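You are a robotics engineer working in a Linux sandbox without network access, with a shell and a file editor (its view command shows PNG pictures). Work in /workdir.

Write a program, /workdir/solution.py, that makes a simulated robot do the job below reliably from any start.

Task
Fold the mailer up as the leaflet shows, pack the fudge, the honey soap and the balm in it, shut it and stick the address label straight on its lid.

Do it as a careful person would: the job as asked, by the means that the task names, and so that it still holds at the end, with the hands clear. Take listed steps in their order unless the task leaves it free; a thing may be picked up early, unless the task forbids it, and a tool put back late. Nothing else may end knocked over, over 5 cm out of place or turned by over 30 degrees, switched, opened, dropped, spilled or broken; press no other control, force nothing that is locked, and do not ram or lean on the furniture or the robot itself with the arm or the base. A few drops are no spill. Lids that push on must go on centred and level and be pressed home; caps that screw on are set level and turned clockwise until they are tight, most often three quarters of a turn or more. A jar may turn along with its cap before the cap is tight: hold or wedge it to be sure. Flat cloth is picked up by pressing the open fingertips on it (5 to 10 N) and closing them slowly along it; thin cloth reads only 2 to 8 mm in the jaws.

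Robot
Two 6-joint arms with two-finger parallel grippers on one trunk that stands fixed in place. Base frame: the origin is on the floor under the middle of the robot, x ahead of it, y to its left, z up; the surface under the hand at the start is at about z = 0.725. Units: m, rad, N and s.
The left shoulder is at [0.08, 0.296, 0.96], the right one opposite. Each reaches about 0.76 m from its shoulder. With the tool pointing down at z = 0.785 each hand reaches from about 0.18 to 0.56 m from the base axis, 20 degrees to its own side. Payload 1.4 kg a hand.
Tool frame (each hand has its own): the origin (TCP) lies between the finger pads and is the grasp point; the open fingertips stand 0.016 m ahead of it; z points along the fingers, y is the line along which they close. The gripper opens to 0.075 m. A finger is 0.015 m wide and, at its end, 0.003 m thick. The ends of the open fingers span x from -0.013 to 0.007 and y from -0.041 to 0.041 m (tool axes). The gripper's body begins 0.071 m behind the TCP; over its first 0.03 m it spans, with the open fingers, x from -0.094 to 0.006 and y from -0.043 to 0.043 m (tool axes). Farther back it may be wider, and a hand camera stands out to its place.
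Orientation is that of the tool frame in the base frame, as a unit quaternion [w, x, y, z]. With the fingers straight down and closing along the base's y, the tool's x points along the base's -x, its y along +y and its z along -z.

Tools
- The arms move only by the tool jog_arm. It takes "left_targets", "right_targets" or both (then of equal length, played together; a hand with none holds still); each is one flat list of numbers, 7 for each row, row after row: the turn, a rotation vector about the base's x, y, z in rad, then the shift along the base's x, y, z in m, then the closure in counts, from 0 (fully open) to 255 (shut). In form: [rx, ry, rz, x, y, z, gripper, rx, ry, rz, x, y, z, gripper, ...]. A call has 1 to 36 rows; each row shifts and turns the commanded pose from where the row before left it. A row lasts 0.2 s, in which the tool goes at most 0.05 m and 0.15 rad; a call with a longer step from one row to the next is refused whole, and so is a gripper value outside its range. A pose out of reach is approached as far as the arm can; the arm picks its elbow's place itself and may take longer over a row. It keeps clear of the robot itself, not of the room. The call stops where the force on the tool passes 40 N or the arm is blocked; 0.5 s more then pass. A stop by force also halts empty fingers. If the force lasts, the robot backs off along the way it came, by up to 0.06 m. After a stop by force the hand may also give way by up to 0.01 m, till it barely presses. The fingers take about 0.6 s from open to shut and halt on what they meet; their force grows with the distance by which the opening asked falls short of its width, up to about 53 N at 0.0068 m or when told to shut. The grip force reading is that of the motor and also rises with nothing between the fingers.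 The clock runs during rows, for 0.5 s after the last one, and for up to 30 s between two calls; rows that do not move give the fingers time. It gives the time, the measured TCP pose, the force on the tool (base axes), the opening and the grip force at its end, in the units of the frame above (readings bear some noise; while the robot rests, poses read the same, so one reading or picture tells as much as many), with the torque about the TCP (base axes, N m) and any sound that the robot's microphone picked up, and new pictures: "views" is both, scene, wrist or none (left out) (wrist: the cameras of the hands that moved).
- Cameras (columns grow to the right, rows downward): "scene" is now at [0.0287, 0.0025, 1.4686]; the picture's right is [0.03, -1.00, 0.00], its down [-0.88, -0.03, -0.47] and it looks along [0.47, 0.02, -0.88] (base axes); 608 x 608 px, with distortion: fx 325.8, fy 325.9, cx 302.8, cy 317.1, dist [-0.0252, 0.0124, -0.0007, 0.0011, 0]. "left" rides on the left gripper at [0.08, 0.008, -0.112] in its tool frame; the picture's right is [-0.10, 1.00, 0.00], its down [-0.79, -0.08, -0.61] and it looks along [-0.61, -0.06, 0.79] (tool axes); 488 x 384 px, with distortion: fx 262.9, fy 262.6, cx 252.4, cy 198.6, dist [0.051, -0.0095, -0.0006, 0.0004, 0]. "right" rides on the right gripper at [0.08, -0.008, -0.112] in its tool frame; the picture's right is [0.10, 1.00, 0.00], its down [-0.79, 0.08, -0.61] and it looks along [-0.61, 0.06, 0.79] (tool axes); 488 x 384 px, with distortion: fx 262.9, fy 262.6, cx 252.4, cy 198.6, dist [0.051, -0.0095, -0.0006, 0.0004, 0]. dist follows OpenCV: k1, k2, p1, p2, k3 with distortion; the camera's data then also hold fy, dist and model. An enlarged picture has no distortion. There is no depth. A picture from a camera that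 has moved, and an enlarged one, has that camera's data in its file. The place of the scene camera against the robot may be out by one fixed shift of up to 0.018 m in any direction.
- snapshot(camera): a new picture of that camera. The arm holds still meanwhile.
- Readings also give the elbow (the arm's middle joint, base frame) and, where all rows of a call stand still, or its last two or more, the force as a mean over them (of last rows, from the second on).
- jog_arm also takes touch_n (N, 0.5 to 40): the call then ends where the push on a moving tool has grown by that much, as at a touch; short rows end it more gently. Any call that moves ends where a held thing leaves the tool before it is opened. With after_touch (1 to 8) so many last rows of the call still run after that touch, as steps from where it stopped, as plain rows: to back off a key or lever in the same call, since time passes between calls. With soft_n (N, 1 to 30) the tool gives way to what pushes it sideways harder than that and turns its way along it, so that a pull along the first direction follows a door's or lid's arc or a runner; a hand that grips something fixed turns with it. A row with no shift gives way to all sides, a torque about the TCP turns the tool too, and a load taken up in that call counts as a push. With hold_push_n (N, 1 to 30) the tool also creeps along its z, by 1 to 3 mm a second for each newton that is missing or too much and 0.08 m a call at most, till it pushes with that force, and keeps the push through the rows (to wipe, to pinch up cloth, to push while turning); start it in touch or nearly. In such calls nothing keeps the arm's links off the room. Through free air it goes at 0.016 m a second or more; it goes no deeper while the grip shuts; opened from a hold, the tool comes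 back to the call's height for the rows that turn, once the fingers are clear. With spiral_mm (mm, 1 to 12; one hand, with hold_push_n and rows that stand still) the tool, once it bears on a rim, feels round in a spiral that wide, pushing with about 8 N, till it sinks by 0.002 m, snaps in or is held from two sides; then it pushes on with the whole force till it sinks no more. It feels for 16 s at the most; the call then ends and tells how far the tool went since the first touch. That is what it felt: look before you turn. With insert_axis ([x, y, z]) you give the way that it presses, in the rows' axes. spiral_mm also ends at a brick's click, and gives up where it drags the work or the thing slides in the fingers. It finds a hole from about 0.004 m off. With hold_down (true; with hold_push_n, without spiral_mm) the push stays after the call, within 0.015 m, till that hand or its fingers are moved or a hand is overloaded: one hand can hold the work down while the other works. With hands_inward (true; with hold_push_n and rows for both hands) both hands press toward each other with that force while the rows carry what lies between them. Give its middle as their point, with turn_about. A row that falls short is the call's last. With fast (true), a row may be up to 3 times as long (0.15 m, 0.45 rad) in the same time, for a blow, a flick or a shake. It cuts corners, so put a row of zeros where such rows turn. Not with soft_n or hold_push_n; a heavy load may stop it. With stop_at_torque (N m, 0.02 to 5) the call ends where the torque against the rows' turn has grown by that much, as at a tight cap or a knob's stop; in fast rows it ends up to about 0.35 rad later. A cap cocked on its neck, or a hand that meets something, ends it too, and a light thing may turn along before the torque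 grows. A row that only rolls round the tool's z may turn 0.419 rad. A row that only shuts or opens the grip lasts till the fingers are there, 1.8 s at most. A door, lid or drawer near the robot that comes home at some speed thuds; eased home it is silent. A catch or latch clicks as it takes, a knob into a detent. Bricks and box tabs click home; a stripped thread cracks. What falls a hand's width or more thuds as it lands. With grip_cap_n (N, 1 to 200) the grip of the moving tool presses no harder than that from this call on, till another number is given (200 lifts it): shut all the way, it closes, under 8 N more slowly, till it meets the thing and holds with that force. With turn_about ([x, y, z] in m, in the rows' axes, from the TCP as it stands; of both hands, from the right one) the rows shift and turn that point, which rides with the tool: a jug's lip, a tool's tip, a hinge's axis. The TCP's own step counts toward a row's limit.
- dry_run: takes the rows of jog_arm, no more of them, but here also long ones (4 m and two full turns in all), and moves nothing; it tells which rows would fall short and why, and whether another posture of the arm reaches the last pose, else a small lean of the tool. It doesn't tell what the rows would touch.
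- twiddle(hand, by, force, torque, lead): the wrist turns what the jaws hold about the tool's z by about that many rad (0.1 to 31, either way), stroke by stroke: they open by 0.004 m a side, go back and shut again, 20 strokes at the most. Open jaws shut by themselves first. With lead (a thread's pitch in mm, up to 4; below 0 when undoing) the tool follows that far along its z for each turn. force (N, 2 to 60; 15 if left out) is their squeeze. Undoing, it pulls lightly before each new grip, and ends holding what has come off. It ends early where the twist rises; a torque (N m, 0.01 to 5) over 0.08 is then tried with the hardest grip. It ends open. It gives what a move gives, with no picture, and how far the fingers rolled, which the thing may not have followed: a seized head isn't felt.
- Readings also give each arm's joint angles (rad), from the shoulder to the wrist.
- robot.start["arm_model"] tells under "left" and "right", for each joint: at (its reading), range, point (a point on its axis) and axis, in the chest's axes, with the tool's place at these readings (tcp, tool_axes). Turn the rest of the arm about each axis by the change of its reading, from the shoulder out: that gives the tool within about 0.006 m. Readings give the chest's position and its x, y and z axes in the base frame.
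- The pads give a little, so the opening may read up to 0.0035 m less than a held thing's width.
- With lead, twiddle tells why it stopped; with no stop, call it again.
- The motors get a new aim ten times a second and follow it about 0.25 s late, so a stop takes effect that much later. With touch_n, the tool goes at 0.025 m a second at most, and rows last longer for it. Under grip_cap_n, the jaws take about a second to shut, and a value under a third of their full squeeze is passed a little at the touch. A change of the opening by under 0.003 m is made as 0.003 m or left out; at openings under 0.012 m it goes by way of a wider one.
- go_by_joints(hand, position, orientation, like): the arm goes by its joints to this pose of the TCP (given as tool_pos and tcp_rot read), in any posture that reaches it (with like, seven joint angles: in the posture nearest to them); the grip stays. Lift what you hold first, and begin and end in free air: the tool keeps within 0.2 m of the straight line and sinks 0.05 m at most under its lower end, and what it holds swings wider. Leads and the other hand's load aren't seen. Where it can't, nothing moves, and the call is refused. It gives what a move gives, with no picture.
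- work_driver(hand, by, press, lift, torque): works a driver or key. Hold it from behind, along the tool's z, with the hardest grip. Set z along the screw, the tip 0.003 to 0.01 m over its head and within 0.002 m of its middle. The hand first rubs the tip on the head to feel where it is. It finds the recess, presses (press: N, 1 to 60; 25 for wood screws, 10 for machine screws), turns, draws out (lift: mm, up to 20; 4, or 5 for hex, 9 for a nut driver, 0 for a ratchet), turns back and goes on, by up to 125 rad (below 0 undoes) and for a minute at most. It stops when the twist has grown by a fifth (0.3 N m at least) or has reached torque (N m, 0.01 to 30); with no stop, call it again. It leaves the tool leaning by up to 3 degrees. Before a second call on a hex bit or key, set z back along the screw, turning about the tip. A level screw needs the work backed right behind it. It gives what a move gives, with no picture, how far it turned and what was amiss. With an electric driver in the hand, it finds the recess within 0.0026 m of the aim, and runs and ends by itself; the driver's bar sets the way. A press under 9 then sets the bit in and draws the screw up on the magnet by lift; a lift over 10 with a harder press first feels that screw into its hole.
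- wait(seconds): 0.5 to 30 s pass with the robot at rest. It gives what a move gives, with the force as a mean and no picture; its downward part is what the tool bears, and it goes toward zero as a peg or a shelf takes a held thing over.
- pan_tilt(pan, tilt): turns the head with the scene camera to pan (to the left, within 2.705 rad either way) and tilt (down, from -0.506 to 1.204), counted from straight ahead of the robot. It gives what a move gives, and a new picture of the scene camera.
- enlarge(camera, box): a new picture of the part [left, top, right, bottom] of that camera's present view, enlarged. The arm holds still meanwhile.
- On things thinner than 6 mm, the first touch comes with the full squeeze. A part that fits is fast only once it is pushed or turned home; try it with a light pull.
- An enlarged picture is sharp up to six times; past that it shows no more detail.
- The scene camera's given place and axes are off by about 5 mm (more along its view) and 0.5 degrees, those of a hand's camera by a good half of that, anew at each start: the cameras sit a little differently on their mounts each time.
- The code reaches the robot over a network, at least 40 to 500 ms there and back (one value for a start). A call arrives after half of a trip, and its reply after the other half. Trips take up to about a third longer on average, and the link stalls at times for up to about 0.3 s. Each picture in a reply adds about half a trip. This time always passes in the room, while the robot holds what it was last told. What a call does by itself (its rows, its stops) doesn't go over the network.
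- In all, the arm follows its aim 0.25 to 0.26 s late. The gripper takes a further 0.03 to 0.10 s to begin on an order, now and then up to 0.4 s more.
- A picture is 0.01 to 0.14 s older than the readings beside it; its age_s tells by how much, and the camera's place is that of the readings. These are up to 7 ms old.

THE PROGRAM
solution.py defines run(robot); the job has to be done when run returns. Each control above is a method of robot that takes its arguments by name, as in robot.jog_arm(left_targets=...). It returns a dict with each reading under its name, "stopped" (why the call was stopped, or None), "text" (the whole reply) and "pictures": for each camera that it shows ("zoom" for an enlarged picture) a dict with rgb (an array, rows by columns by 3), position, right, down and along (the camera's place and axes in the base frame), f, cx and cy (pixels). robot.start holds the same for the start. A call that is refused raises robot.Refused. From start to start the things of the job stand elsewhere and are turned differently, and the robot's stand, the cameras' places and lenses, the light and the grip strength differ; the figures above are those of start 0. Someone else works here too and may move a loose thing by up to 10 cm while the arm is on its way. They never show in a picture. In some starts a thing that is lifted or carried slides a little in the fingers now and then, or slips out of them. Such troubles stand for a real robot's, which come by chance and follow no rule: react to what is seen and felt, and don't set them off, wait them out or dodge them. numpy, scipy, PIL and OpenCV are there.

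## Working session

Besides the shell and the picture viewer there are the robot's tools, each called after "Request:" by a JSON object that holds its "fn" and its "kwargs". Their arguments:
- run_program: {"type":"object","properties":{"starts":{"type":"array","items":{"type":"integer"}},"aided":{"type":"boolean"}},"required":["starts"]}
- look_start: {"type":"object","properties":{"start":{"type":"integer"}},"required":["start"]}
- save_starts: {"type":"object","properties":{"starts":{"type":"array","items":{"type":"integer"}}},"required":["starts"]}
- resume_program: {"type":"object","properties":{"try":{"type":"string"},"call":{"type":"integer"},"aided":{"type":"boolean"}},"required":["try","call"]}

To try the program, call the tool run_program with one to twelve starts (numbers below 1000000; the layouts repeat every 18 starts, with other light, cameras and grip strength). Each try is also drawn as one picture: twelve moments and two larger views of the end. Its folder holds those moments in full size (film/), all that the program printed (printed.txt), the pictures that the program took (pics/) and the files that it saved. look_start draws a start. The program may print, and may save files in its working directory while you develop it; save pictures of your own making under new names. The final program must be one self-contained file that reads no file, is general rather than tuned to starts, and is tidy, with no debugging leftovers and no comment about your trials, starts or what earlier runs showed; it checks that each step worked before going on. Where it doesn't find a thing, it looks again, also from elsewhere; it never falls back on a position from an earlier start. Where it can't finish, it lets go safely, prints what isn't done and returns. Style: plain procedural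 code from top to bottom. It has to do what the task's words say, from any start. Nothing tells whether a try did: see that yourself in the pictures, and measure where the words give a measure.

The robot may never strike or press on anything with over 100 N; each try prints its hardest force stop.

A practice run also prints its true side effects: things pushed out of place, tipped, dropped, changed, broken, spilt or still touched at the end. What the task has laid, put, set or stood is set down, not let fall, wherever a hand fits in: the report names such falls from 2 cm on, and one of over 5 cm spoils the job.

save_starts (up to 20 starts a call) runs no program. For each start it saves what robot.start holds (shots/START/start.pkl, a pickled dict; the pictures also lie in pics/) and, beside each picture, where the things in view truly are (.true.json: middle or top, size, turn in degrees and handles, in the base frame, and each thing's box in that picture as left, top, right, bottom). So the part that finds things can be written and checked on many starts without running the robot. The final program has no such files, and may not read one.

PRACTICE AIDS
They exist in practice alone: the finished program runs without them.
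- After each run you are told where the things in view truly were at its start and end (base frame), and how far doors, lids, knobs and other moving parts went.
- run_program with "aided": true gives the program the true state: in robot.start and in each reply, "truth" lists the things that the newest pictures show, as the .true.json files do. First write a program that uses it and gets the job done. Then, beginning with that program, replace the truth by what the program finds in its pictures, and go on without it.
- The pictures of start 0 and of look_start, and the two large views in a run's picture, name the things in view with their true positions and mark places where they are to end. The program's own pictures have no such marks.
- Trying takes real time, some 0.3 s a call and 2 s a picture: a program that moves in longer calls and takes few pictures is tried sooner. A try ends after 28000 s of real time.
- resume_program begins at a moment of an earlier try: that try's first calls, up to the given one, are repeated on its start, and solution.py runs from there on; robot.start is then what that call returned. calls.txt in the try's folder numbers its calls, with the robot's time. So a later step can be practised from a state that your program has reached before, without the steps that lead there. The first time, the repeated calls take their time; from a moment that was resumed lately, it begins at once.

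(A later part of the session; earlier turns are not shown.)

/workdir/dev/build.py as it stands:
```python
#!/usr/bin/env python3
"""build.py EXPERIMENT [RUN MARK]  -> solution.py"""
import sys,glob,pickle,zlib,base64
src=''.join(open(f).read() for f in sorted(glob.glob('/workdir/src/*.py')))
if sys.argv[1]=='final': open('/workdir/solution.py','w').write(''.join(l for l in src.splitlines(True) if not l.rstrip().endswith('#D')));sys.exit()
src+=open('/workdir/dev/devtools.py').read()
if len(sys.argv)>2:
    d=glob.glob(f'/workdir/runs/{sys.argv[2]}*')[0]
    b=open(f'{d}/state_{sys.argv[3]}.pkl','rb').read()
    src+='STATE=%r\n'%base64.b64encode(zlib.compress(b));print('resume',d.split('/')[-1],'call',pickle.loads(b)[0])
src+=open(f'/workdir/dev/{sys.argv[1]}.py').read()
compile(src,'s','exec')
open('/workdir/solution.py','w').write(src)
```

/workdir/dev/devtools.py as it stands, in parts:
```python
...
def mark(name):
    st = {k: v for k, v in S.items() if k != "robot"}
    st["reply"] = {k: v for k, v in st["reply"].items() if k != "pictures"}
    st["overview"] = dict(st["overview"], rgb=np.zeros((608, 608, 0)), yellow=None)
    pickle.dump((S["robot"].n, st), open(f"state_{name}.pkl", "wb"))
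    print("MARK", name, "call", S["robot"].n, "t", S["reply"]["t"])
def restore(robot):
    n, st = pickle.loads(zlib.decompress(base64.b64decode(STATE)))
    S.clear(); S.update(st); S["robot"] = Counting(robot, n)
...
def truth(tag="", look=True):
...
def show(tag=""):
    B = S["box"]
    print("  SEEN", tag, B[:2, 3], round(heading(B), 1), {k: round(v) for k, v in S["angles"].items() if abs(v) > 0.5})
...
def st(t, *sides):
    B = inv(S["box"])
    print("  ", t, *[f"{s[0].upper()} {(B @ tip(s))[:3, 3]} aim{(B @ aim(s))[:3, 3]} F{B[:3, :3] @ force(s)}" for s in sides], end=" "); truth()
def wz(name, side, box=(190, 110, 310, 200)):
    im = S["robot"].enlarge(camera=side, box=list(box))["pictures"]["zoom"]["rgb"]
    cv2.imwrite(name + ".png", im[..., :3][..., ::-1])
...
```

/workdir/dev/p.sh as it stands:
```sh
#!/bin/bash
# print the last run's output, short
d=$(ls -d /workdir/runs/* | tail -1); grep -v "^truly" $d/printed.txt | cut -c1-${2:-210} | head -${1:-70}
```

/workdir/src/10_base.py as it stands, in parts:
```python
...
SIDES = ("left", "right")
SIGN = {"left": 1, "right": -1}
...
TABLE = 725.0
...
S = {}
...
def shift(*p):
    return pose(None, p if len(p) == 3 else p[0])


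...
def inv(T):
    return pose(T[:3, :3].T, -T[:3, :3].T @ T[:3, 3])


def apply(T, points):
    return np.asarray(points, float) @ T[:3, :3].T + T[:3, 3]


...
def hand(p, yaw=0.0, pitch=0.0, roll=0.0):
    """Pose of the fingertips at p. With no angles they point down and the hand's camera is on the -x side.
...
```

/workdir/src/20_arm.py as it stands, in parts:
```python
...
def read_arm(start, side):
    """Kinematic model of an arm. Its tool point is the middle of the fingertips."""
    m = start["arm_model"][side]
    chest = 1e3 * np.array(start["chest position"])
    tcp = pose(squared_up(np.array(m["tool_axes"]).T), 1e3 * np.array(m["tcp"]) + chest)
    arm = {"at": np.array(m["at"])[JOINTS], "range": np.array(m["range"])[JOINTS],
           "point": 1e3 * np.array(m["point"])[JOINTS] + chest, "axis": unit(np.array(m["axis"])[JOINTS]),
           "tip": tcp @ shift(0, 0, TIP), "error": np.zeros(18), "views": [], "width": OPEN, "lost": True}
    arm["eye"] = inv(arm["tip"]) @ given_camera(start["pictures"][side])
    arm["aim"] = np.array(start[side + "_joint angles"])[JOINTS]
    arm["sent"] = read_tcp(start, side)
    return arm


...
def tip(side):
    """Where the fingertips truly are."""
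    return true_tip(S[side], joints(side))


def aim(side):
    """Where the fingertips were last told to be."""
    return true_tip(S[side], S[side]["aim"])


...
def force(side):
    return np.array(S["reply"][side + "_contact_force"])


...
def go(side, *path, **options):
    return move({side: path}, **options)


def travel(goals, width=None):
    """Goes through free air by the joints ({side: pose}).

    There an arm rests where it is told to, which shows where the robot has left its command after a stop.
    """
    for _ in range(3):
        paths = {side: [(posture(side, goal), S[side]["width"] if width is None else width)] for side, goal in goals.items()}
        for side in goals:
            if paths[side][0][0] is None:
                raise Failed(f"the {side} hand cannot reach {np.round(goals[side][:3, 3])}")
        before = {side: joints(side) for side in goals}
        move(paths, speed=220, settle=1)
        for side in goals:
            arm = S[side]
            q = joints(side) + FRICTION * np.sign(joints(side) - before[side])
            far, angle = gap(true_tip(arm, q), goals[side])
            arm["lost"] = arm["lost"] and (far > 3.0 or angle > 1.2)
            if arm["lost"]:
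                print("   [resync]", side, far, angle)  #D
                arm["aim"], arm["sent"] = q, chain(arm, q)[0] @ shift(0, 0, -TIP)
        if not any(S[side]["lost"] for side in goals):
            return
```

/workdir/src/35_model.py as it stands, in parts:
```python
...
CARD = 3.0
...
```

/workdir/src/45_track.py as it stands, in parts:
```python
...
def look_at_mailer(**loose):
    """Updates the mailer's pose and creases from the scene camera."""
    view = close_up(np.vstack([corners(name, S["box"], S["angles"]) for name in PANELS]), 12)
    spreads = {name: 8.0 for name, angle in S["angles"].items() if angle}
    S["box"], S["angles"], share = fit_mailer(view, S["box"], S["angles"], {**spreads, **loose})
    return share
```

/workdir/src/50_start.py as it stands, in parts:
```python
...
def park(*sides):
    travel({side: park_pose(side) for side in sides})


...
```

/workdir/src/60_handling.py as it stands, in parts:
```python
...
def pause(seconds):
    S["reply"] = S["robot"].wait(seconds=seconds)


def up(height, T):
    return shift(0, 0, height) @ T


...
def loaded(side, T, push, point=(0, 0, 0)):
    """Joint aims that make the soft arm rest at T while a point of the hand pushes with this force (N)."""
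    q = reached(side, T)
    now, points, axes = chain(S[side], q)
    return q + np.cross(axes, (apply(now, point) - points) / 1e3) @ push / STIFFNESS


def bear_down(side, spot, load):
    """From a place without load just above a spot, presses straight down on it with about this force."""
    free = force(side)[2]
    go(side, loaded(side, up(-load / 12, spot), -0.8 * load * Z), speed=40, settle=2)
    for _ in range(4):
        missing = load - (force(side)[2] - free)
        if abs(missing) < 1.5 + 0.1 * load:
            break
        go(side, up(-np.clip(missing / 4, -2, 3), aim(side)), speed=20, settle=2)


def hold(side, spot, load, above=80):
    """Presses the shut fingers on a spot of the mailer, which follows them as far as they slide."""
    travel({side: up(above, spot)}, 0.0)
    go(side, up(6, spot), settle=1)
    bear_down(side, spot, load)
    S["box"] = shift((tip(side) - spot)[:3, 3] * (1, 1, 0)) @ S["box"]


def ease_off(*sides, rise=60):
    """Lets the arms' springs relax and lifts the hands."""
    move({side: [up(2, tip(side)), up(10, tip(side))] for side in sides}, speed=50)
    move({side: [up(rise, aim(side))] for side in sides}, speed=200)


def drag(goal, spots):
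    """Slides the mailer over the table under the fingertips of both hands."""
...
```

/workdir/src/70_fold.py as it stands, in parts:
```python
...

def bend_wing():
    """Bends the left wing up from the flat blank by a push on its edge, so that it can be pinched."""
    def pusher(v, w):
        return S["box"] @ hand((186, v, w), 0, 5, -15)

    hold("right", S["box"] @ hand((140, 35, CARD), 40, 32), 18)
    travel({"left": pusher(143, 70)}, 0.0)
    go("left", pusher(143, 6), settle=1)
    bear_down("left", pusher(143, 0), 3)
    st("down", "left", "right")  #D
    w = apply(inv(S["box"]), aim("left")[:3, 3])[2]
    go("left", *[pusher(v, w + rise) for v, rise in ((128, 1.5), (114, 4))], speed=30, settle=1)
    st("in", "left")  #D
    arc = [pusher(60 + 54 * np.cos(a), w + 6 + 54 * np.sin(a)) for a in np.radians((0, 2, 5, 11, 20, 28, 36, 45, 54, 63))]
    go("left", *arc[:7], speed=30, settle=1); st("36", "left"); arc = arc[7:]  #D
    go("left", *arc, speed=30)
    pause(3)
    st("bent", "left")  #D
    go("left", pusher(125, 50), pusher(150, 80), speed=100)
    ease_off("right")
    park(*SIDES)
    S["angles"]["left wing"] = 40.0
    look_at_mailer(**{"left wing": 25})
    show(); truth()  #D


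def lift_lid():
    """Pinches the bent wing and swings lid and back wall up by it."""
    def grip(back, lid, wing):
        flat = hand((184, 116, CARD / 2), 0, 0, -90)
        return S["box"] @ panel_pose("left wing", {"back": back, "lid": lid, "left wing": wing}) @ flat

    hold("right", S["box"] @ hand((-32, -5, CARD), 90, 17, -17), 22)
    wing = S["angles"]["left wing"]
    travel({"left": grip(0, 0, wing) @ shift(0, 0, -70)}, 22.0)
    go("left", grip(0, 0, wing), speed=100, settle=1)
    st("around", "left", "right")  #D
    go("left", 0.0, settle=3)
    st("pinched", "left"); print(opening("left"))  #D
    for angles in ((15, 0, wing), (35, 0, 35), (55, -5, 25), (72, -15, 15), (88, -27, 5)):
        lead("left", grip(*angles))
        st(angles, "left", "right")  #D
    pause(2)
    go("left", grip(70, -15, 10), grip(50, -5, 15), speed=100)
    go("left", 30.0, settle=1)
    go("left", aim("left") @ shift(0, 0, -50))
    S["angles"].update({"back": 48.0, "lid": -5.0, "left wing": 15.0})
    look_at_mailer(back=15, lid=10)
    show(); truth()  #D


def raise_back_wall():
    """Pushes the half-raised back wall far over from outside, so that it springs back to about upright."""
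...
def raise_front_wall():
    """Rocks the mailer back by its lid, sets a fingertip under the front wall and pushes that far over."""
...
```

Request:
{"fn": "run_program", "kwargs": {"starts": [0], "aided": true}}

```text
start 0: the program ran to its end; ended at 120 s after 83 calls; force stops 0; side effects: gift lid is still touched; gift left dust is still touched; picture: runs/064_start0/film.png
truly, at the start (base frame, m): mailer middle [0.406, -0.031, 0.726], turned -90.0 degrees; fudge middle [0.55, 0.192, 0.734], turned 158.0 degrees; mailer inside top [0.41, -0.031, 0.728], turned -90.0 degrees; honey soap middle [0.38, 0.367, 0.734], turned -55.0 degrees; balm middle [0.502, 0.295, 0.734], turned 175.0 degrees; address label middle [0.464, -0.336, 0.8], turned -123.0 degrees; mailer left inner wall middle [0.405, 0.164, 0.726], turned to 0.0 degrees (shut 90.0, open 0.0); mailer left wall top middle [0.405, 0.129, 0.726], turned to 0.0 degrees (shut 90.0, open 0.0); mailer left outer wall middle [0.406, 0.094, 0.726], turned to -0.0 degrees (shut 90.0, open 0.0); label feeder middle [0.498, -0.358, 0.762], turned -123.0 degrees; mailer left front ear middle [0.319, 0.084, 0.726], turned to -0.0 degrees (shut 90.0, open 0.0); mailer left back ear middle [0.492, 0.085, 0.726], turned to 0.0 degrees (shut 90.0, open 0.0); mailer left lid wing middle [0.58, 0.075, 0.726], turned to 0.0 degrees (shut 90.0, open 0.0); mailer front wall middle [0.318, -0.031, 0.726], turned to 0.0 degrees (shut 90.0, open 0.0); mailer right inner wall middle [0.406, -0.225, 0.726], turned to 0.0 degrees (shut 90.0, open 0.0); mailer back wall middle [0.494, -0.03, 0.726], turned to -0.0 degrees (shut 90.0, open 0.0)
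truly, at the end (base frame, m): mailer middle [0.331, -0.015, 0.727], turned -87.0 degrees; fudge middle [0.55, 0.192, 0.734], turned 158.0 degrees; mailer inside top [0.335, -0.015, 0.728], turned -87.0 degrees; honey soap middle [0.38, 0.367, 0.734], turned -55.0 degrees; balm middle [0.502, 0.295, 0.734], turned 175.0 degrees; address label middle [0.464, -0.336, 0.8], turned -123.0 degrees; mailer left lid wing middle [0.5, 0.099, 0.733], turned to 16.0 degrees (shut 90.0, open 0.0); mailer lid middle [0.505, -0.005, 0.726], turned to 0.1 degrees (shut 90.0, open 0.0); mailer back wall middle [0.419, -0.01, 0.726], turned to -0.1 degrees (shut 90.0, open 0.0); mailer left back ear middle [0.411, 0.105, 0.727], turned to 0.2 degrees (shut 90.0, open 0.0); mailer tuck flap middle [0.588, 0.0, 0.727], turned to 0.0 degrees (shut 90.0, open 0.0); mailer right lid wing middle [0.512, -0.11, 0.727], turned to 0.1 degrees (shut 90.0, open 0.0); mailer right back ear middle [0.424, -0.125, 0.727], turned to 0.1 degrees (shut 90.0, open 0.0); mailer left outer wall middle [0.324, 0.11, 0.727], turned to 0.1 degrees (shut 90.0, open 0.0); mailer left wall top middle [0.322, 0.144, 0.727], turned to 0.5 degrees (shut 90.0, open 0.0); mailer left inner wall middle [0.32, 0.179, 0.727], turned to -0.0 degrees (shut 90.0, open 0.0)
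truly, parts that move: mailer left inner wall turns from 90 (shut) to 0 (open) degrees: 0 at the start, 0 to 0 on the way, -0 at the end; mailer left wall top turns from 90 (shut) to 0 (open) degrees: 0 at the start, 0 to 0.6 on the way, 0.5 at the end; mailer left outer wall turns from 90 (shut) to 0 (open) degrees: -0 at the start, -0 to 0.1 on the way, 0.1 at the end; mailer left front ear turns from 90 (shut) to 0 (open) degrees: -0 at the start, -0 to 0.1 on the way, 0 at the end; mailer left back ear turns from 90 (shut) to 0 (open) degrees: 0 at the start, 0 to 0.2 on the way, 0.2 at the end; mailer left lid wing turns from 90 (shut) to 0 (open) degrees: 0 at the start, 0 to 16 on the way, 16 at the end; mailer front wall turns from 90 (shut) to 0 (open) degrees: 0 at the start, 0 to 0 on the way, 0 at the end; mailer right inner wall turns from 90 (shut) to 0 (open) degrees: 0 at the start, 0 to 0 on the way, -0 at the end
left 9 [3.9 2.3 2.2 2.2 1.3 2.  1.4 2.2 1. ] [ 0.2  1.3 -0.5  3.4 -1.  -2.   0.4 -1.  -0. ] [34.8  2.  -0.4] [ 4.  -4.2 -2.3]
   [resync] left 3.1125403493589263 0.4142967182468247
right 9 [2.2 2.2 2.2 1.3 0.9 2.2 1.5 1.4 0.9] [-0.6  0.2  0.6  0.6 -1.5  0.7 -0.6 -0.7 -0.1] [25.1 -2.3  0.2] [-0.6  0.6 -1.5]
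   [resync] right 3.21424443072165 0.3236871776289965
  SEEN  [426. -32.] 0.0 {}
T 26  box[406, -31, 726],-90,0
MARK cal call 26 t 62.1
0.8717948717948718
  SEEN  [351.9 -16.6] 3.2 {}
T 43  box[331, -15, 727],-87,0 Rt=1
MARK p1 call 43 t 87.2
   above L [184.9 146.4   8.6] aim[186. 143.   6.] F[-0.5  0.1  0.9] R [140.1  35.5   2.3] aim[115.7  19.9 -21.1] F[-3.9 -3.7 24.4] T 50  box[331, -15, 727],-87,0
MARK above call 50 t 102.0
   down L [185.3 147.7   1.5] aim[185.1 145.2  -2.1] F[ 0.7 -0.5  2.2] R [140.1  35.5   2.3] aim[115.7  19.9 -21.1] F[-5.1 -2.2 23.4] T 52  box[331, -15, 727],-87,0
   (136, 1) L [183.5 142.8   0.8] aim[186.  136.   -1.1] F[-5.   4.3  3.4] T 55  box[331, -15, 727],-87,0
   (128, 2) L [183.6 141.6   1.5] aim[186.  128.   -0.1] F[-4.4  5.9  2.9] T 58  box[331, -15, 727],-87,0
   (121, 3) L [183.7 141.    1. ] aim[186.  121.    0.9] F[-3.7  7.9  4.1] T 61  box[331, -15, 727],-87,0
   (114, 4) L [183.9 139.7   1.1] aim[186.  114.    1.9] F[-4.6 11.5  5. ] T 64  box[331, -15, 727],-87,0
   (114, 6) L [184.  140.1   1.9] aim[186.  114.    3.9] F[-2.9  9.7  1.7] T 67  box[331, -15, 727],-87,0
   (114, 8) L [184.  140.1   1.9] aim[186.  114.    5.9] F[-1.5  8.9 -1.2] T 70  box[331, -15, 727],-87,0
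   (114, 10) L [184.5 139.9   3. ] aim[186.  114.    7.9] F[-0.9  7.4 -0.4] T 73  box[331, -15, 727],-87,0 Lw=1
   (114, 12) L [184.7 139.8   4.8] aim[186.  114.    9.9] F[ 0.6  7.4 -1.2] T 76  box[331, -15, 727],-87,0 Lw=2
   (114, 16) L [184.9 139.6   8.8] aim[186.  114.   13.9] F[ 5.5  4.6 -2. ] T 79  box[331, -15, 727],-87,0 Lw=7
   (112, 24) L [183.7 138.   16.9] aim[186.  112.   21.9] F[ 5.5  5.4 -0.9] T 82  box[331, -15, 727],-87,0 Lw=16
```

```bash
cd /workdir; sed -i 's/"lost": True}/"lost": False}/; s/(far > 3.0 or angle > 1.2)/(far > 4.0 or angle > 1.5)/' src/20_arm.py
cat > dev/y3.py <<'EOF'
def run(robot):
    restore(robot)
    def pusher(v, w):
        return S["box"] @ hand((186, v, w), 0, 5, -15) @ shift(0, -32, 0)
    go("left", (pusher(150, 30), 64.0), pusher(148, 6), settle=1)
    bear_down("left", pusher(148, 0), 3)
    def s2(t):
        print("     finger", apply(inv(S["box"]) @ tip("left"), (0, 32, 0)), end=""); st(t, "left")
    s2("down")
    w = apply(inv(S["box"]) @ aim("left"), (0, 32, 0))[2]
    go("left", *[pusher(v, w + rise) for v, rise in ((136, 1), (128, 2), (114, 4))], speed=30, settle=1); s2("in"); wz("a", "left", (190, 60, 400, 220))
    arc = [pusher(60 + 54 * np.cos(a), w + 6 + 54 * np.sin(a)) for a in np.radians((0, 2, 5, 11, 20, 28, 36, 45, 54, 63))]
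    go("left", *arc[:4], speed=30, settle=1); s2(11); wz("b", "left", (190, 60, 400, 220))
    go("left", *arc[4:7], speed=30, settle=1); s2(36)
    go("left", *arc[7:], speed=30, settle=1); s2(63)
    pause(3)
    go("left", pusher(125, 50), pusher(150, 80), speed=100)
    ease_off("right")
    park(*SIDES)
    S["angles"]["left wing"] = 40.0
    look_at_mailer(**{"left wing": 25})
    show(); truth(); mark("wing")
    lift_lid(); mark("lid")
    raise_back_wall(); mark("back")
    drag(shift(405, 10, TABLE), {s: hand((-5, SIGN[s] * 125, CARD), -SIGN[s] * 90, 14) for s in SIDES}); park(*SIDES)
    print(look_at_mailer()); show(); mark("p2")
    raise_front_wall(); mark("front")
EOF
python dev/build.py y3 064 above
```

```text
resume 064_start0 call 50
```

Request:
{"fn": "resume_program", "kwargs": {"try": "064_start0", "call": 50, "aided": true}}

```text
start 0: the program crashed; ended at 136 s after 23 calls; force stops 0; side effects: gift is still touched; picture: runs/065_start0/film.png
truly, at the start (base frame, m): mailer middle [0.406, -0.031, 0.726], turned -90.0 degrees; fudge middle [0.55, 0.192, 0.734], turned 158.0 degrees; mailer inside top [0.41, -0.031, 0.728], turned -90.0 degrees; honey soap middle [0.38, 0.367, 0.734], turned -55.0 degrees; balm middle [0.502, 0.295, 0.734], turned 175.0 degrees; address label middle [0.464, -0.336, 0.8], turned -123.0 degrees; mailer left inner wall middle [0.405, 0.164, 0.726], turned to 0.0 degrees (shut 90.0, open 0.0); mailer left wall top middle [0.405, 0.129, 0.726], turned to 0.0 degrees (shut 90.0, open 0.0); mailer left outer wall middle [0.406, 0.094, 0.726], turned to -0.0 degrees (shut 90.0, open 0.0); label feeder middle [0.498, -0.358, 0.762], turned -123.0 degrees; mailer left front ear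 middle [0.319, 0.084, 0.726], turned to -0.0 degrees (shut 90.0, open 0.0); mailer left back ear middle [0.492, 0.085, 0.726], turned to 0.0 degrees (shut 90.0, open 0.0); mailer left lid wing middle [0.58, 0.075, 0.726], turned to 0.0 degrees (shut 90.0, open 0.0); mailer front wall middle [0.318, -0.031, 0.726], turned to 0.0 degrees (shut 90.0, open 0.0); mailer right inner wall middle [0.406, -0.225, 0.726], turned to 0.0 degrees (shut 90.0, open 0.0); mailer back wall middle [0.494, -0.03, 0.726], turned to -0.0 degrees (shut 90.0, open 0.0)
truly, at the end (base frame, m): mailer middle [0.337, -0.012, 0.726], turned -87.0 degrees; fudge middle [0.55, 0.192, 0.734], turned 158.0 degrees; mailer inside top [0.341, -0.012, 0.728], turned -87.0 degrees; honey soap middle [0.38, 0.367, 0.734], turned -55.0 degrees; balm middle [0.502, 0.295, 0.734], turned 175.0 degrees; mailer front wall middle [0.249, -0.017, 0.727], turned to 0.2 degrees (shut 90.0, open 0.0); mailer right front ear middle [0.257, -0.132, 0.727], turned to 0.1 degrees (shut 90.0, open 0.0); mailer right outer wall middle [0.344, -0.137, 0.726], turned to 0.0 degrees (shut 90.0, open 0.0); mailer back wall middle [0.425, -0.007, 0.726], turned to -0.0 degrees (shut 90.0, open 0.0); mailer left front ear middle [0.244, 0.098, 0.727], turned to 0.0 degrees (shut 90.0, open 0.0); mailer left outer wall middle [0.33, 0.113, 0.726], turned to 0.0 degrees (shut 90.0, open 0.0); mailer right wall top middle [0.346, -0.172, 0.727], turned to 1.0 degrees (shut 90.0, open 0.0); mailer right back ear middle [0.43, -0.122, 0.727], turned to 0.1 degrees (shut 90.0, open 0.0); mailer left wall top middle [0.328, 0.147, 0.727], turned to 0.5 degrees (shut 90.0, open 0.0); mailer left back ear middle [0.417, 0.107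, 0.727], turned to 0.3 degrees (shut 90.0, open 0.0); mailer right inner wall middle [0.348, -0.206, 0.727], turned to -0.0 degrees (shut 90.0, open 0.0)
truly, parts that move: mailer left inner wall turns from 90 (shut) to 0 (open) degrees: 0 at the start, 0 to 0 on the way, -0 at the end; mailer left wall top turns from 90 (shut) to 0 (open) degrees: 0 at the start, 0 to 0.6 on the way, 0.5 at the end; mailer left outer wall turns from 90 (shut) to 0 (open) degrees: -0 at the start, -0 to 0.1 on the way, 0 at the end; mailer left front ear turns from 90 (shut) to 0 (open) degrees: -0 at the start, -0 to 0.1 on the way, 0 at the end; mailer left back ear turns from 90 (shut) to 0 (open) degrees: 0 at the start, 0 to 0.3 on the way, 0.3 at the end; mailer left lid wing turns from 90 (shut) to 0 (open) degrees: 0 at the start, 0 to 2.4 on the way, 1.2 at the end; mailer front wall turns from 90 (shut) to 0 (open) degrees: 0 at the start, 0 to 0.2 on the way, 0.2 at the end; mailer right inner wall turns from 90 (shut) to 0 (open) degrees: 0 at the start, 0 to 0 on the way, -0 at the end
     finger [183.1 151.7   2.4]   down L [182.4 120.7  10.7] aim[184.4 119.4   6.1] F[-2.5  1.   1. ] T 53  box[331, -15, 727],-87,0
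     finger [183.8 137.5   3.6]   in L [182.9 106.    9.4] aim[185.3  83.1  10.4] F[-5.1  7.9  1.2] T 55  box[331, -15, 727],-87,0 Lw=2
     finger [183.5 125.6  11.7]   11 L [182.7  94.4  18.8] aim[185.3  82.1  22.7] F[-4.5  3.2 -5.7] T 58  box[331, -15, 727],-87,0 Lw=1
     finger [194.  132.7  25.3]   36 L [193.2 101.1  30.1] aim[185.3  72.8  44.2] F[ -0.    5.  -15.9] T 61  box[337, -12, 727],-87,0 Lw=1
     finger [203.2 132.1  39.2]   63 L [202.6 100.2  41.5] aim[185.3  53.6  60.5] F[ -0.8  14.5 -21.3] T 63  box[337, -12, 727],-87,0 Lw=1
  SEEN  [357.8 -13.5] 3.1 {'left wing': 1}
T 70  box[337, -12, 727],-87,0 Rt=1
MARK wing call 70 t 128.0
Traceback (most recent call last):
  File "solution.py", line 1115, in run
    lift_lid(); mark("lid")
    ~~~~~~~~^^
  File "solution.py", line 833, in lift_lid
    travel({"left": grip(0, 0, wing) @ shift(0, 0, -70)}, 22.0)
    ~~~~~~^^^^^^^^^^^^^^^^^^^^^^^^^^^^^^^^^^^^^^^^^^^^^^^^^^^^^
  File "solution.py", line 306, in travel
    raise Failed(f"the {side} hand cannot reach {np.round(goals[side][:3, 3])}")
<run_path>.Failed: the left hand cannot reach [526. 174. 728.]
```

```bash
cd /workdir; dev/p.sh 70 220
```

```text
     finger [183.1 151.7   2.4]   down L [182.4 120.7  10.7] aim[184.4 119.4   6.1] F[-2.5  1.   1. ] T 53  box[331, -15, 727],-87,0
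     finger [183.8 137.5   3.6]   in L [182.9 106.    9.4] aim[185.3  83.1  10.4] F[-5.1  7.9  1.2] T 55  box[331, -15, 727],-87,0 Lw=2
     finger [183.5 125.6  11.7]   11 L [182.7  94.4  18.8] aim[185.3  82.1  22.7] F[-4.5  3.2 -5.7] T 58  box[331, -15, 727],-87,0 Lw=1
     finger [194.  132.7  25.3]   36 L [193.2 101.1  30.1] aim[185.3  72.8  44.2] F[ -0.    5.  -15.9] T 61  box[337, -12, 727],-87,0 Lw=1
     finger [203.2 132.1  39.2]   63 L [202.6 100.2  41.5] aim[185.3  53.6  60.5] F[ -0.8  14.5 -21.3] T 63  box[337, -12, 727],-87,0 Lw=1
  SEEN  [357.8 -13.5] 3.1 {'left wing': 1}
T 70  box[337, -12, 727],-87,0 Rt=1
MARK wing call 70 t 128.0
Traceback (most recent call last):
  File "solution.py", line 1115, in run
    lift_lid(); mark("lid")
    ~~~~~~~~^^
  File "solution.py", line 833, in lift_lid
    travel({"left": grip(0, 0, wing) @ shift(0, 0, -70)}, 22.0)
    ~~~~~~^^^^^^^^^^^^^^^^^^^^^^^^^^^^^^^^^^^^^^^^^^^^^^^^^^^^^
  File "solution.py", line 306, in travel
    raise Failed(f"the {side} hand cannot reach {np.round(goals[side][:3, 3])}")
<run_path>.Failed: the left hand cannot reach [526. 174. 728.]
```

```bash
cd /workdir; python - <<'EOF'
s=open('dev/build.py').read()
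s=s.replace("import sys,glob","import os,sys,glob").replace("src+=open(f'/workdir/dev/{sys.argv[1]}.py').read()","src+='V=%s\\n'%os.environ.get('V','None')\nsrc+=open(f'/workdir/dev/{sys.argv[1]}.py').read()")
open('dev/build.py','w').write(s)
s=open('src/70_fold.py').read()
a=s.index('def bend_wing'); b=s.index('def lift_lid')
s=s[:a]+'''def bend_wing():
    """Bends the left wing up from the flat blank, so that it can be pinched: one finger's pad pushes on its edge and lifts."""
    def pusher(v, w):
        return S["box"] @ hand((186, v, w), 0, 5, -15) @ shift(0, -25, 0)

    hold("right", S["box"] @ hand((160, -10, CARD), 40, 32), 22)
    travel({"left": pusher(146, 70)}, 50.0)
    go("left", pusher(146, 6), settle=1)
    def s2(t): print("     finger", apply(inv(S["box"]) @ tip("left"), (0, 25, 0)), end=""); st(t, "left")  #D
    bear_down("left", pusher(146, 0), 6)
    s2("down")  #D
    w = apply(inv(S["box"]) @ aim("left"), (0, 25, 0))[2]
    go("left", pusher(130, w + 0.5), pusher(113, w + 1.5), speed=25, settle=1)
    s2("in")  #D
    go("left", *[pusher(113, w + rise) for rise in (3, 4.5, 6, 7.5, 9, 11, 13)], speed=30)
    s2("up")  #D
    arc = [pusher(59 + 54 * np.cos(a), w + 7 + 54 * np.sin(a)) for a in np.radians((11, 20, 28, 36, 45, 54, 63))]
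    go("left", *arc[:4], speed=30, settle=1); s2("36"); arc = arc[4:]  #D
    go("left", *arc, speed=30)
    pause(3)
    s2("bent")  #D
    go("left", pusher(125, 55), pusher(140, 90), speed=100)
    ease_off("right")
    park(*SIDES)
    S["angles"]["left wing"] = 40.0
    look_at_mailer(**{"left wing": 25})
    show(); truth()  #D


'''+s[b:]
open('src/70_fold.py','w').write(s)
EOF
cat > dev/y3.py <<'EOF'
def run(robot):
    restore(robot)
    for s in SIDES: S[s]["lost"] = False
    bend_wing(); mark("wing")
    if S["angles"]["left wing"] < 20: return
    lift_lid(); mark("lid")
    raise_back_wall(); mark("back")
    drag(shift(405, 10, TABLE), {s: hand((-5, SIGN[s] * 125, CARD), -SIGN[s] * 90, 14) for s in SIDES}); park(*SIDES)
    print(look_at_mailer()); show(); mark("p2")
    raise_front_wall(); mark("front")
EOF
python dev/build.py y3 064 p1
```

```text
resume 064_start0 call 43
```

Request:
{"fn": "resume_program", "kwargs": {"try": "064_start0", "call": 43, "aided": true}}

```text
start 0: the program ran to its end; ended at 129 s after 25 calls; force stops 0; side effects: none; picture: runs/066_start0/film.png
truly, at the start (base frame, m): mailer middle [0.406, -0.031, 0.726], turned -90.0 degrees; fudge middle [0.55, 0.192, 0.734], turned 158.0 degrees; mailer inside top [0.41, -0.031, 0.728], turned -90.0 degrees; honey soap middle [0.38, 0.367, 0.734], turned -55.0 degrees; balm middle [0.502, 0.295, 0.734], turned 175.0 degrees; address label middle [0.464, -0.336, 0.8], turned -123.0 degrees; mailer left inner wall middle [0.405, 0.164, 0.726], turned to 0.0 degrees (shut 90.0, open 0.0); mailer left wall top middle [0.405, 0.129, 0.726], turned to 0.0 degrees (shut 90.0, open 0.0); mailer left outer wall middle [0.406, 0.094, 0.726], turned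 to -0.0 degrees (shut 90.0, open 0.0); label feeder middle [0.498, -0.358, 0.762], turned -123.0 degrees; mailer left front ear middle [0.319, 0.084, 0.726], turned to -0.0 degrees (shut 90.0, open 0.0); mailer left back ear middle [0.492, 0.085, 0.726], turned to 0.0 degrees (shut 90.0, open 0.0); mailer left lid wing middle [0.58, 0.075, 0.726], turned to 0.0 degrees (shut 90.0, open 0.0); mailer front wall middle [0.318, -0.031, 0.726], turned to 0.0 degrees (shut 90.0, open 0.0); mailer right inner wall middle [0.406, -0.225, 0.726], turned to 0.0 degrees (shut 90.0, open 0.0); mailer back wall middle [0.494, -0.03, 0.726], turned to -0.0 degrees (shut 90.0, open 0.0)
truly, at the end (base frame, m): mailer middle [0.331, -0.015, 0.727], turned -87.0 degrees; fudge middle [0.55, 0.192, 0.734], turned 158.0 degrees; mailer inside top [0.335, -0.015, 0.728], turned -87.0 degrees; honey soap middle [0.38, 0.367, 0.734], turned -55.0 degrees; balm middle [0.502, 0.295, 0.734], turned 175.0 degrees; address label middle [0.464, -0.336, 0.8], turned -123.0 degrees; label feeder middle [0.498, -0.358, 0.762], turned -123.0 degrees; mailer right inner wall middle [0.342, -0.209, 0.727], turned to -0.0 degrees (shut 90.0, open 0.0); mailer left inner wall middle [0.32, 0.179, 0.727], turned to -0.0 degrees (shut 90.0, open 0.0); mailer right wall top middle [0.34, -0.175, 0.727], turned to 1.1 degrees (shut 90.0, open 0.0); mailer left wall top middle [0.322, 0.144, 0.727], turned to 0.5 degrees (shut 90.0, open 0.0); mailer right outer wall middle [0.338, -0.14, 0.727], turned to 0.0 degrees (shut 90.0, open 0.0); mailer right front ear middle [0.251, -0.135, 0.727], turned to 0.1 degrees (shut 90.0, open 0.0)
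truly, parts that move: mailer left inner wall turns from 90 (shut) to 0 (open) degrees: 0 at the start, 0 to 0 on the way, -0 at the end; mailer left wall top turns from 90 (shut) to 0 (open) degrees: 0 at the start, 0 to 0.6 on the way, 0.5 at the end; mailer left outer wall turns from 90 (shut) to 0 (open) degrees: -0 at the start, -0 to -0 on the way, 0 at the end; mailer left front ear turns from 90 (shut) to 0 (open) degrees: -0 at the start, -0 to 0.1 on the way, 0 at the end; mailer left back ear turns from 90 (shut) to 0 (open) degrees: 0 at the start, 0 to 0.1 on the way, 0.1 at the end; mailer left lid wing turns from 90 (shut) to 0 (open) degrees: 0 at the start, 0 to 1.2 on the way, 0.6 at the end; mailer front wall turns from 90 (shut) to 0 (open) degrees: 0 at the start, 0 to 0 on the way, 0 at the end; mailer right inner wall turns from 90 (shut) to 0 (open) degrees: 0 at the start, 0 to 0 on the way, -0 at the end
     finger [183.7 151.3   0.9]   down L [183.1 127.1   7.1] aim[183.6 126.5  -0. ] F[-4.7  2.   5.4] T 53  box[331, -15, 727],-87,0
     finger [182.1 141.6   0.1]   in L [181.3 116.9   4. ] aim[185.4  88.9   2. ] F[-2.7  9.9  8.8] T 55  box[331, -15, 727],-87,0
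     finger [183.5 137.3   3.2]   up L [182.8 112.7   7.5] aim[185.4  88.9  13.5] F[ 0.5  6.  -0.6] T 57  box[331, -15, 727],-87,0 Lw=1
     finger [187.4 106.8  32.5]   36 L [186.8  82.6  38.8] aim[185.4  78.5  39.3] F[ 6.  -2.5 -1.4] T 59  box[331, -15, 727],-87,0
     finger [186.7  85.9  52.2]   bent L [186.   61.8  58.6] aim[185.4  59.4  55.7] F[-3.2  4.2  0.8] T 62  box[331, -15, 727],-87,0 Rt=1
  SEEN  [352.1 -16.5] 3.2 {}
T 68  box[331, -15, 727],-87,0 Rt=1
MARK wing call 68 t 128.0
```

```bash
cd /workdir; dev/p.sh 70 220
```

```text
     finger [183.7 151.3   0.9]   down L [183.1 127.1   7.1] aim[183.6 126.5  -0. ] F[-4.7  2.   5.4] T 53  box[331, -15, 727],-87,0
     finger [182.1 141.6   0.1]   in L [181.3 116.9   4. ] aim[185.4  88.9   2. ] F[-2.7  9.9  8.8] T 55  box[331, -15, 727],-87,0
     finger [183.5 137.3   3.2]   up L [182.8 112.7   7.5] aim[185.4  88.9  13.5] F[ 0.5  6.  -0.6] T 57  box[331, -15, 727],-87,0 Lw=1
     finger [187.4 106.8  32.5]   36 L [186.8  82.6  38.8] aim[185.4  78.5  39.3] F[ 6.  -2.5 -1.4] T 59  box[331, -15, 727],-87,0
     finger [186.7  85.9  52.2]   bent L [186.   61.8  58.6] aim[185.4  59.4  55.7] F[-3.2  4.2  0.8] T 62  box[331, -15, 727],-87,0 Rt=1
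  SEEN  [352.1 -16.5] 3.2 {}
T 68  box[331, -15, 727],-87,0 Rt=1
MARK wing call 68 t 128.0
```

```bash
cd /workdir; python - <<'EOF'
s=open('src/70_fold.py').read()
a=s.index('''    go("left", pusher(130, w + 0.5)'''); b=s.index('''    arc = [pusher(59''')
s=s[:a]+'''    for v, rise in ((140, 3), (132, 4), (124, 4.5), (116, 5), (113, 6), (113, 1), (113, 4), (113, 7), (113, 10), (113, 13)):
        go("left", pusher(v, w + rise), speed=25, settle=1)
        s2((v, rise))  #D
'''+s[b:]
open('src/70_fold.py','w').write(s)
EOF
python dev/build.py y3 064 p1
```

```text
resume 064_start0 call 43
```

Request:
{"fn": "resume_program", "kwargs": {"try": "064_start0", "call": 43, "aided": true}}

```text
start 0: the program ran to its end; ended at 134 s after 38 calls; force stops 0; side effects: none; picture: runs/067_start0/film.png
truly, at the start (base frame, m): mailer middle [0.406, -0.031, 0.726], turned -90.0 degrees; fudge middle [0.55, 0.192, 0.734], turned 158.0 degrees; mailer inside top [0.41, -0.031, 0.728], turned -90.0 degrees; honey soap middle [0.38, 0.367, 0.734], turned -55.0 degrees; balm middle [0.502, 0.295, 0.734], turned 175.0 degrees; address label middle [0.464, -0.336, 0.8], turned -123.0 degrees; mailer left inner wall middle [0.405, 0.164, 0.726], turned to 0.0 degrees (shut 90.0, open 0.0); mailer left wall top middle [0.405, 0.129, 0.726], turned to 0.0 degrees (shut 90.0, open 0.0); mailer left outer wall middle [0.406, 0.094, 0.726], turned to -0.0 degrees (shut 90.0, open 0.0); label feeder middle [0.498, -0.358, 0.762], turned -123.0 degrees; mailer left front ear middle [0.319, 0.084, 0.726], turned to -0.0 degrees (shut 90.0, open 0.0); mailer left back ear middle [0.492, 0.085, 0.726], turned to 0.0 degrees (shut 90.0, open 0.0); mailer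 left lid wing middle [0.58, 0.075, 0.726], turned to 0.0 degrees (shut 90.0, open 0.0); mailer front wall middle [0.318, -0.031, 0.726], turned to 0.0 degrees (shut 90.0, open 0.0); mailer right inner wall middle [0.406, -0.225, 0.726], turned to 0.0 degrees (shut 90.0, open 0.0); mailer back wall middle [0.494, -0.03, 0.726], turned to -0.0 degrees (shut 90.0, open 0.0)
truly, at the end (base frame, m): mailer middle [0.331, -0.015, 0.727], turned -87.0 degrees; fudge middle [0.55, 0.192, 0.734], turned 158.0 degrees; mailer inside top [0.335, -0.015, 0.728], turned -87.0 degrees; honey soap middle [0.38, 0.367, 0.734], turned -55.0 degrees; balm middle [0.502, 0.295, 0.734], turned 175.0 degrees; address label middle [0.464, -0.336, 0.8], turned -123.0 degrees; label feeder middle [0.498, -0.358, 0.762], turned -123.0 degrees; mailer right inner wall middle [0.343, -0.209, 0.727], turned to -0.0 degrees (shut 90.0, open 0.0); mailer left inner wall middle [0.32, 0.179, 0.727], turned to -0.0 degrees (shut 90.0, open 0.0); mailer right wall top middle [0.341, -0.175, 0.727], turned to 1.1 degrees (shut 90.0, open 0.0); mailer left wall top middle [0.322, 0.144, 0.727], turned to 0.5 degrees (shut 90.0, open 0.0); mailer right outer wall middle [0.339, -0.14, 0.727], turned to 0.0 degrees (shut 90.0, open 0.0); mailer right front ear middle [0.251, -0.135, 0.727], turned to 0.1 degrees (shut 90.0, open 0.0)
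truly, parts that move: mailer left inner wall turns from 90 (shut) to 0 (open) degrees: 0 at the start, 0 to 0 on the way, -0 at the end; mailer left wall top turns from 90 (shut) to 0 (open) degrees: 0 at the start, 0 to 0.6 on the way, 0.5 at the end; mailer left outer wall turns from 90 (shut) to 0 (open) degrees: -0 at the start, -0 to -0 on the way, 0 at the end; mailer left front ear turns from 90 (shut) to 0 (open) degrees: -0 at the start, -0 to -0 on the way, -0 at the end; mailer left back ear turns from 90 (shut) to 0 (open) degrees: 0 at the start, 0 to 0.1 on the way, 0.1 at the end; mailer left lid wing turns from 90 (shut) to 0 (open) degrees: 0 at the start, 0 to 0.1 on the way, 0.1 at the end; mailer front wall turns from 90 (shut) to 0 (open) degrees: 0 at the start, 0 to 0 on the way, 0 at the end; mailer right inner wall turns from 90 (shut) to 0 (open) degrees: 0 at the start, 0 to 0 on the way, -0 at the end
     finger [183.3 151.4   1.5]   down L [182.7 127.2   7.7] aim[183.6 126.5   2.1] F[1.6 0.7 5.1] T 50  box[331, -15, 727],-87,0
     finger [184.4 145.3   1.6]   (140, 3) L [183.8 121.1   7.8] aim[185.4 115.9   5.7] F[-2.6  0.2  0.6] T 52  box[331, -15, 727],-87,0
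     finger [185.6 140.    2.6]   (132, 4) L [185.  115.7   8.6] aim[185.4 107.9   6.7] F[-5.   3.3  1.3] T 54  box[331, -15, 727],-87,0
     finger [184.5 138.1   4.2]   (124, 4.5) L [183.8 113.7   9.5] aim[185.4  99.9   7.2] F[-4.3  5.5  3.4] T 56  box[331, -15, 727],-87,0
     finger [184.1 136.7   3.3]   (116, 5) L [183.3 112.2   8.1] aim[185.4  91.9   7.7] F[-3.2  8.2  3.5] T 58  box[331, -15, 727],-87,0
     finger [185.5 118.7   5.7]   (113, 6) L [184.9  94.5  11.8] aim[185.4  88.9   8.7] F[-4.6  1.7  0.4] T 60  box[331, -15, 727],-87,0
     finger [185.3 118.8   3.6]   (113, 1) L [184.7  94.6   9.8] aim[185.4  88.9   3.7] F[-4.8  2.7  5.7] T 62  box[331, -15, 727],-87,0
     finger [185.6 117.5   4.5]   (113, 4) L [185.1  93.3  10.7] aim[185.4  88.9   6.7] F[-5.2  2.4  1.3] T 64  box[331, -15, 727],-87,0
     finger [186.7 117.    5.9]   (113, 7) L [186.1  92.8  12.1] aim[185.4  88.9   9.7] F[1.9 0.2 0.5] T 66  box[331, -15, 727],-87,0
     finger [185.9 116.    6.4]   (113, 10) L [185.3  91.8  12.6] aim[185.4  88.9  12.7] F[ 2.  -0.9 -1.4] T 68  box[331, -15, 727],-87,0
     finger [185.7 116.1   9.6]   (113, 13) L [185.1  91.9  15.8] aim[185.4  88.9  15.7] F[ 3.6 -2.4 -1.3] T 70  box[331, -15, 727],-87,0
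     finger [187.4 106.9  34.5]   36 L [186.8  82.7  40.8] aim[185.4  78.5  41.4] F[-0.4  0.2 -1.1] T 72  box[331, -15, 727],-87,0
     finger [186.5  85.9  54.1]   bent L [185.9  61.8  60.7] aim[185.4  59.4  57.8] F[-3.8  2.   0.2] T 75  box[331, -15, 727],-87,0 Rt=1
  SEEN  [352.1 -16.5] 3.2 {}
T 81  box[331, -15, 727],-87,0 Rt=1
MARK wing call 81 t 133.0
```

```bash
cd /workdir; sed -i 's/for v, rise in ((140, 3), (132, 4), (124, 4.5), (116, 5), (113, 6), (113, 1), (113, 4), (113, 7), (113, 10), (113, 13)):/for v, rise in ((140, 3), (129, 3), (129, -1), (113, -1), (113, 3), (113, 7), (113, 10), (113, 13)):/' src/70_fold.py; python dev/build.py y3 064 p1
```

```text
resume 064_start0 call 43
```

Request:
{"fn": "resume_program", "kwargs": {"try": "064_start0", "call": 43, "aided": true}}

```text
start 0: the program ran to its end; ended at 136 s after 37 calls; force stops 0; side effects: none; picture: runs/068_start0/film.png
truly, at the start (base frame, m): mailer middle [0.406, -0.031, 0.726], turned -90.0 degrees; fudge middle [0.55, 0.192, 0.734], turned 158.0 degrees; mailer inside top [0.41, -0.031, 0.728], turned -90.0 degrees; honey soap middle [0.38, 0.367, 0.734], turned -55.0 degrees; balm middle [0.502, 0.295, 0.734], turned 175.0 degrees; address label middle [0.464, -0.336, 0.8], turned -123.0 degrees; mailer left inner wall middle [0.405, 0.164, 0.726], turned to 0.0 degrees (shut 90.0, open 0.0); mailer left wall top middle [0.405, 0.129, 0.726], turned to 0.0 degrees (shut 90.0, open 0.0); mailer left outer wall middle [0.406, 0.094, 0.726], turned to -0.0 degrees (shut 90.0, open 0.0); label feeder middle [0.498, -0.358, 0.762], turned -123.0 degrees; mailer left front ear middle [0.319, 0.084, 0.726], turned to -0.0 degrees (shut 90.0, open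 0.0); mailer left back ear middle [0.492, 0.085, 0.726], turned to 0.0 degrees (shut 90.0, open 0.0); mailer left lid wing middle [0.58, 0.075, 0.726], turned to 0.0 degrees (shut 90.0, open 0.0); mailer front wall middle [0.318, -0.031, 0.726], turned to 0.0 degrees (shut 90.0, open 0.0); mailer right inner wall middle [0.406, -0.225, 0.726], turned to 0.0 degrees (shut 90.0, open 0.0); mailer back wall middle [0.494, -0.03, 0.726], turned to -0.0 degrees (shut 90.0, open 0.0)
truly, at the end (base frame, m): mailer middle [0.331, -0.015, 0.727], turned -87.0 degrees; fudge middle [0.55, 0.192, 0.734], turned 158.0 degrees; mailer inside top [0.335, -0.015, 0.728], turned -87.0 degrees; honey soap middle [0.38, 0.367, 0.734], turned -55.0 degrees; balm middle [0.502, 0.295, 0.734], turned 175.0 degrees; address label middle [0.464, -0.336, 0.8], turned -123.0 degrees; label feeder middle [0.498, -0.358, 0.762], turned -123.0 degrees; mailer right inner wall middle [0.342, -0.209, 0.727], turned to -0.0 degrees (shut 90.0, open 0.0); mailer left inner wall middle [0.32, 0.178, 0.727], turned to -0.0 degrees (shut 90.0, open 0.0); mailer right wall top middle [0.34, -0.175, 0.727], turned to 1.1 degrees (shut 90.0, open 0.0); mailer left wall top middle [0.322, 0.144, 0.727], turned to 0.5 degrees (shut 90.0, open 0.0); mailer right outer wall middle [0.338, -0.14, 0.727], turned to 0.0 degrees (shut 90.0, open 0.0); mailer right front ear middle [0.251, -0.135, 0.727], turned to 0.1 degrees (shut 90.0, open 0.0)
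truly, parts that move: mailer left inner wall turns from 90 (shut) to 0 (open) degrees: 0 at the start, 0 to 0 on the way, -0 at the end; mailer left wall top turns from 90 (shut) to 0 (open) degrees: 0 at the start, 0 to 0.6 on the way, 0.5 at the end; mailer left outer wall turns from 90 (shut) to 0 (open) degrees: -0 at the start, -0 to -0 on the way, 0 at the end; mailer left front ear turns from 90 (shut) to 0 (open) degrees: -0 at the start, -0 to -0 on the way, -0 at the end; mailer left back ear turns from 90 (shut) to 0 (open) degrees: 0 at the start, 0 to 0.1 on the way, 0.1 at the end; mailer left lid wing turns from 90 (shut) to 0 (open) degrees: 0 at the start, 0 to 1.5 on the way, 0.9 at the end; mailer front wall turns from 90 (shut) to 0 (open) degrees: 0 at the start, 0 to 0 on the way, 0 at the end; mailer right inner wall turns from 90 (shut) to 0 (open) degrees: 0 at the start, 0 to 0 on the way, -0 at the end
     finger [183.5 152.6   1. ]   down L [183.  128.4   7.2] aim[183.6 126.5   0.1] F[ 2.  -0.1  5.6] T 53  box[331, -15, 727],-87,0
     finger [185.3 144.6   1.8]   (140, 3) L [184.8 120.4   8.1] aim[185.4 115.9   3.7] F[-0.7  1.1  1.6] T 55  box[331, -15, 727],-87,0
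     finger [184.8 139.9   1.3]   (129, 3) L [184.2 115.6   7.2] aim[185.4 104.9   3.6] F[-4.8  4.9  3.2] T 57  box[331, -15, 727],-87,0
     finger [184.8 139.8   0.5]   (129, -1) L [184.3 115.5   6.3] aim[185.4 104.9  -0.4] F[-4.2  5.3  8.2] T 59  box[331, -15, 727],-87,0
     finger [184.4 136.8   0.2]   (113, -1) L [183.7 112.2   4.5] aim[185.4  88.9  -0.4] F[-3.5  9.5 12.3] T 61  box[331, -15, 727],-87,0
     finger [184.5 137.1   1. ]   (113, 3) L [183.8 112.5   5.4] aim[185.4  88.9   3.6] F[-0.4  8.4  7.9] T 63  box[331, -15, 727],-87,0
     finger [184.4 137.1   1.9]   (113, 7) L [183.8 112.5   6.3] aim[185.4  88.9   7.6] F[4.9 5.7 2.2] T 65  box[331, -15, 727],-87,0
     finger [184.4 137.1   1.9]   (113, 10) L [183.8 112.5   6.3] aim[185.4  88.9  10.6] F[ 3.3  6.  -1.2] T 67  box[331, -15, 727],-87,0
     finger [185.1 137.    4.6]   (113, 13) L [184.4 112.4   9. ] aim[185.4  88.9  13.6] F[ 4.1  4.9 -1.6] T 69  box[331, -15, 727],-87,0 Lw=2
     finger [186.4 107.2  31.7]   36 L [185.9  83.   38. ] aim[185.4  78.5  39.4] F[-0.5  1.  -2.1] T 71  box[331, -15, 727],-87,0 Lw=1
     finger [186.4  86.   51.6]   bent L [185.7  61.8  58.1] aim[185.4  59.4  55.8] F[-1.7  2.8  0.9] T 74  box[331, -15, 727],-87,0 Lw=1 Rt=1
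  SEEN  [352.1 -16.7] 3.2 {}
T 80  box[331, -15, 727],-87,0 Rt=1
MARK wing call 80 t 134.8
```

```bash
cd /workdir; python - <<'EOF'
s=open('src/70_fold.py').read()
a=s.index('def bend_wing'); b=s.index('def lift_lid')
s=s[:a]+'''def bend_wing():
    """Bends the left wing up from the flat blank, so that it can be pinched: the fingertips push on its edge and lift."""
    def pusher(v, w, push=0.0):
        T = S["box"] @ hand((186, v, w), 0, 5, -V[1]) @ shift(0, -V[0] / 2, 0)
        return loaded("left", T, -push * S["box"][:3, 1], (0, V[0] / 2, 0)) if push else T

    hold("right", S["box"] @ hand((160, -10, CARD), 40, 32), 25, 5 * S["box"][:3, 1])
    edge = 137 if V[0] else 140
    travel({"left": pusher(edge + 8, 70)}, V[0])
    go("left", pusher(edge + 8, 6), settle=1)
    def s2(t): print("     finger", apply(inv(S["box"]) @ tip("left"), (0, V[0] / 2, 0)), end=""); st(t, "left")  #D
    bear_down("left", pusher(edge + 8, 0), 6)
    s2("down")  #D
    w = apply(inv(S["box"]) @ aim("left"), (0, V[0] / 2, 0))[2]
    for push, rise in ((1, 3), (3.5, 3), (3.5, -1), (V[2], 0), (V[2], 3), (V[2], 6), (V[2], 9), (V[2], 13)):
        go("left", pusher(edge, w + rise, push), speed=25, settle=1)
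        s2((push, rise))  #D
    arc = [pusher(edge - 54 + 54 * np.cos(np.radians(a)), w + 4 + 54 * np.sin(np.radians(a)), push)
           for a, push in ((14, V[2]), (22, V[2]), (30, 9), (38, 7), (48, 5), (58, 4), (68, 3))]
    go("left", *arc[:4], speed=30, settle=1); s2("38"); arc = arc[4:]  #D
    go("left", *arc, speed=30)
    pause(3)
    s2("bent")  #D
    go("left", pusher(125, 55), pusher(140, 90), speed=100)
    ease_off("right")
    park(*SIDES)
    S["angles"]["left wing"] = 40.0
    look_at_mailer(**{"left wing": 25})
    show(); truth()  #D


'''+s[b:]
open('src/70_fold.py','w').write(s)
s=open('src/60_handling.py').read()
s=s.replace('''def bear_down(side, spot, load):
    """From a place without load just above a spot, presses straight down on it with about this force."""''','''def bear_down(side, spot, load, aside=0.0):
    """From a place without load just above a spot, presses down on it with about this force, and with another aside."""''')
s=s.replace("-0.8 * load * Z), speed=40","aside - 0.8 * load * Z), speed=40")
s=s.replace("def hold(side, spot, load, above=80):","def hold(side, spot, load, aside=0.0):").replace("travel({side: up(above, spot)}, 0.0)","travel({side: up(80, spot)}, 0.0)").replace('''    bear_down(side, spot, load)
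    S["box"]''','''    bear_down(side, spot, load, aside)
    S["box"]''')
open('src/60_handling.py','w').write(s)
EOF
sed -i 's/    if S\["angles"\]\["left wing"\] < 20: return/    if S["angles"]["left wing"] < 20 or V[3]: return/' dev/y3.py
V="(50.0,12,12,1)" python dev/build.py y3 064 p1
```

```text
resume 064_start0 call 43
```

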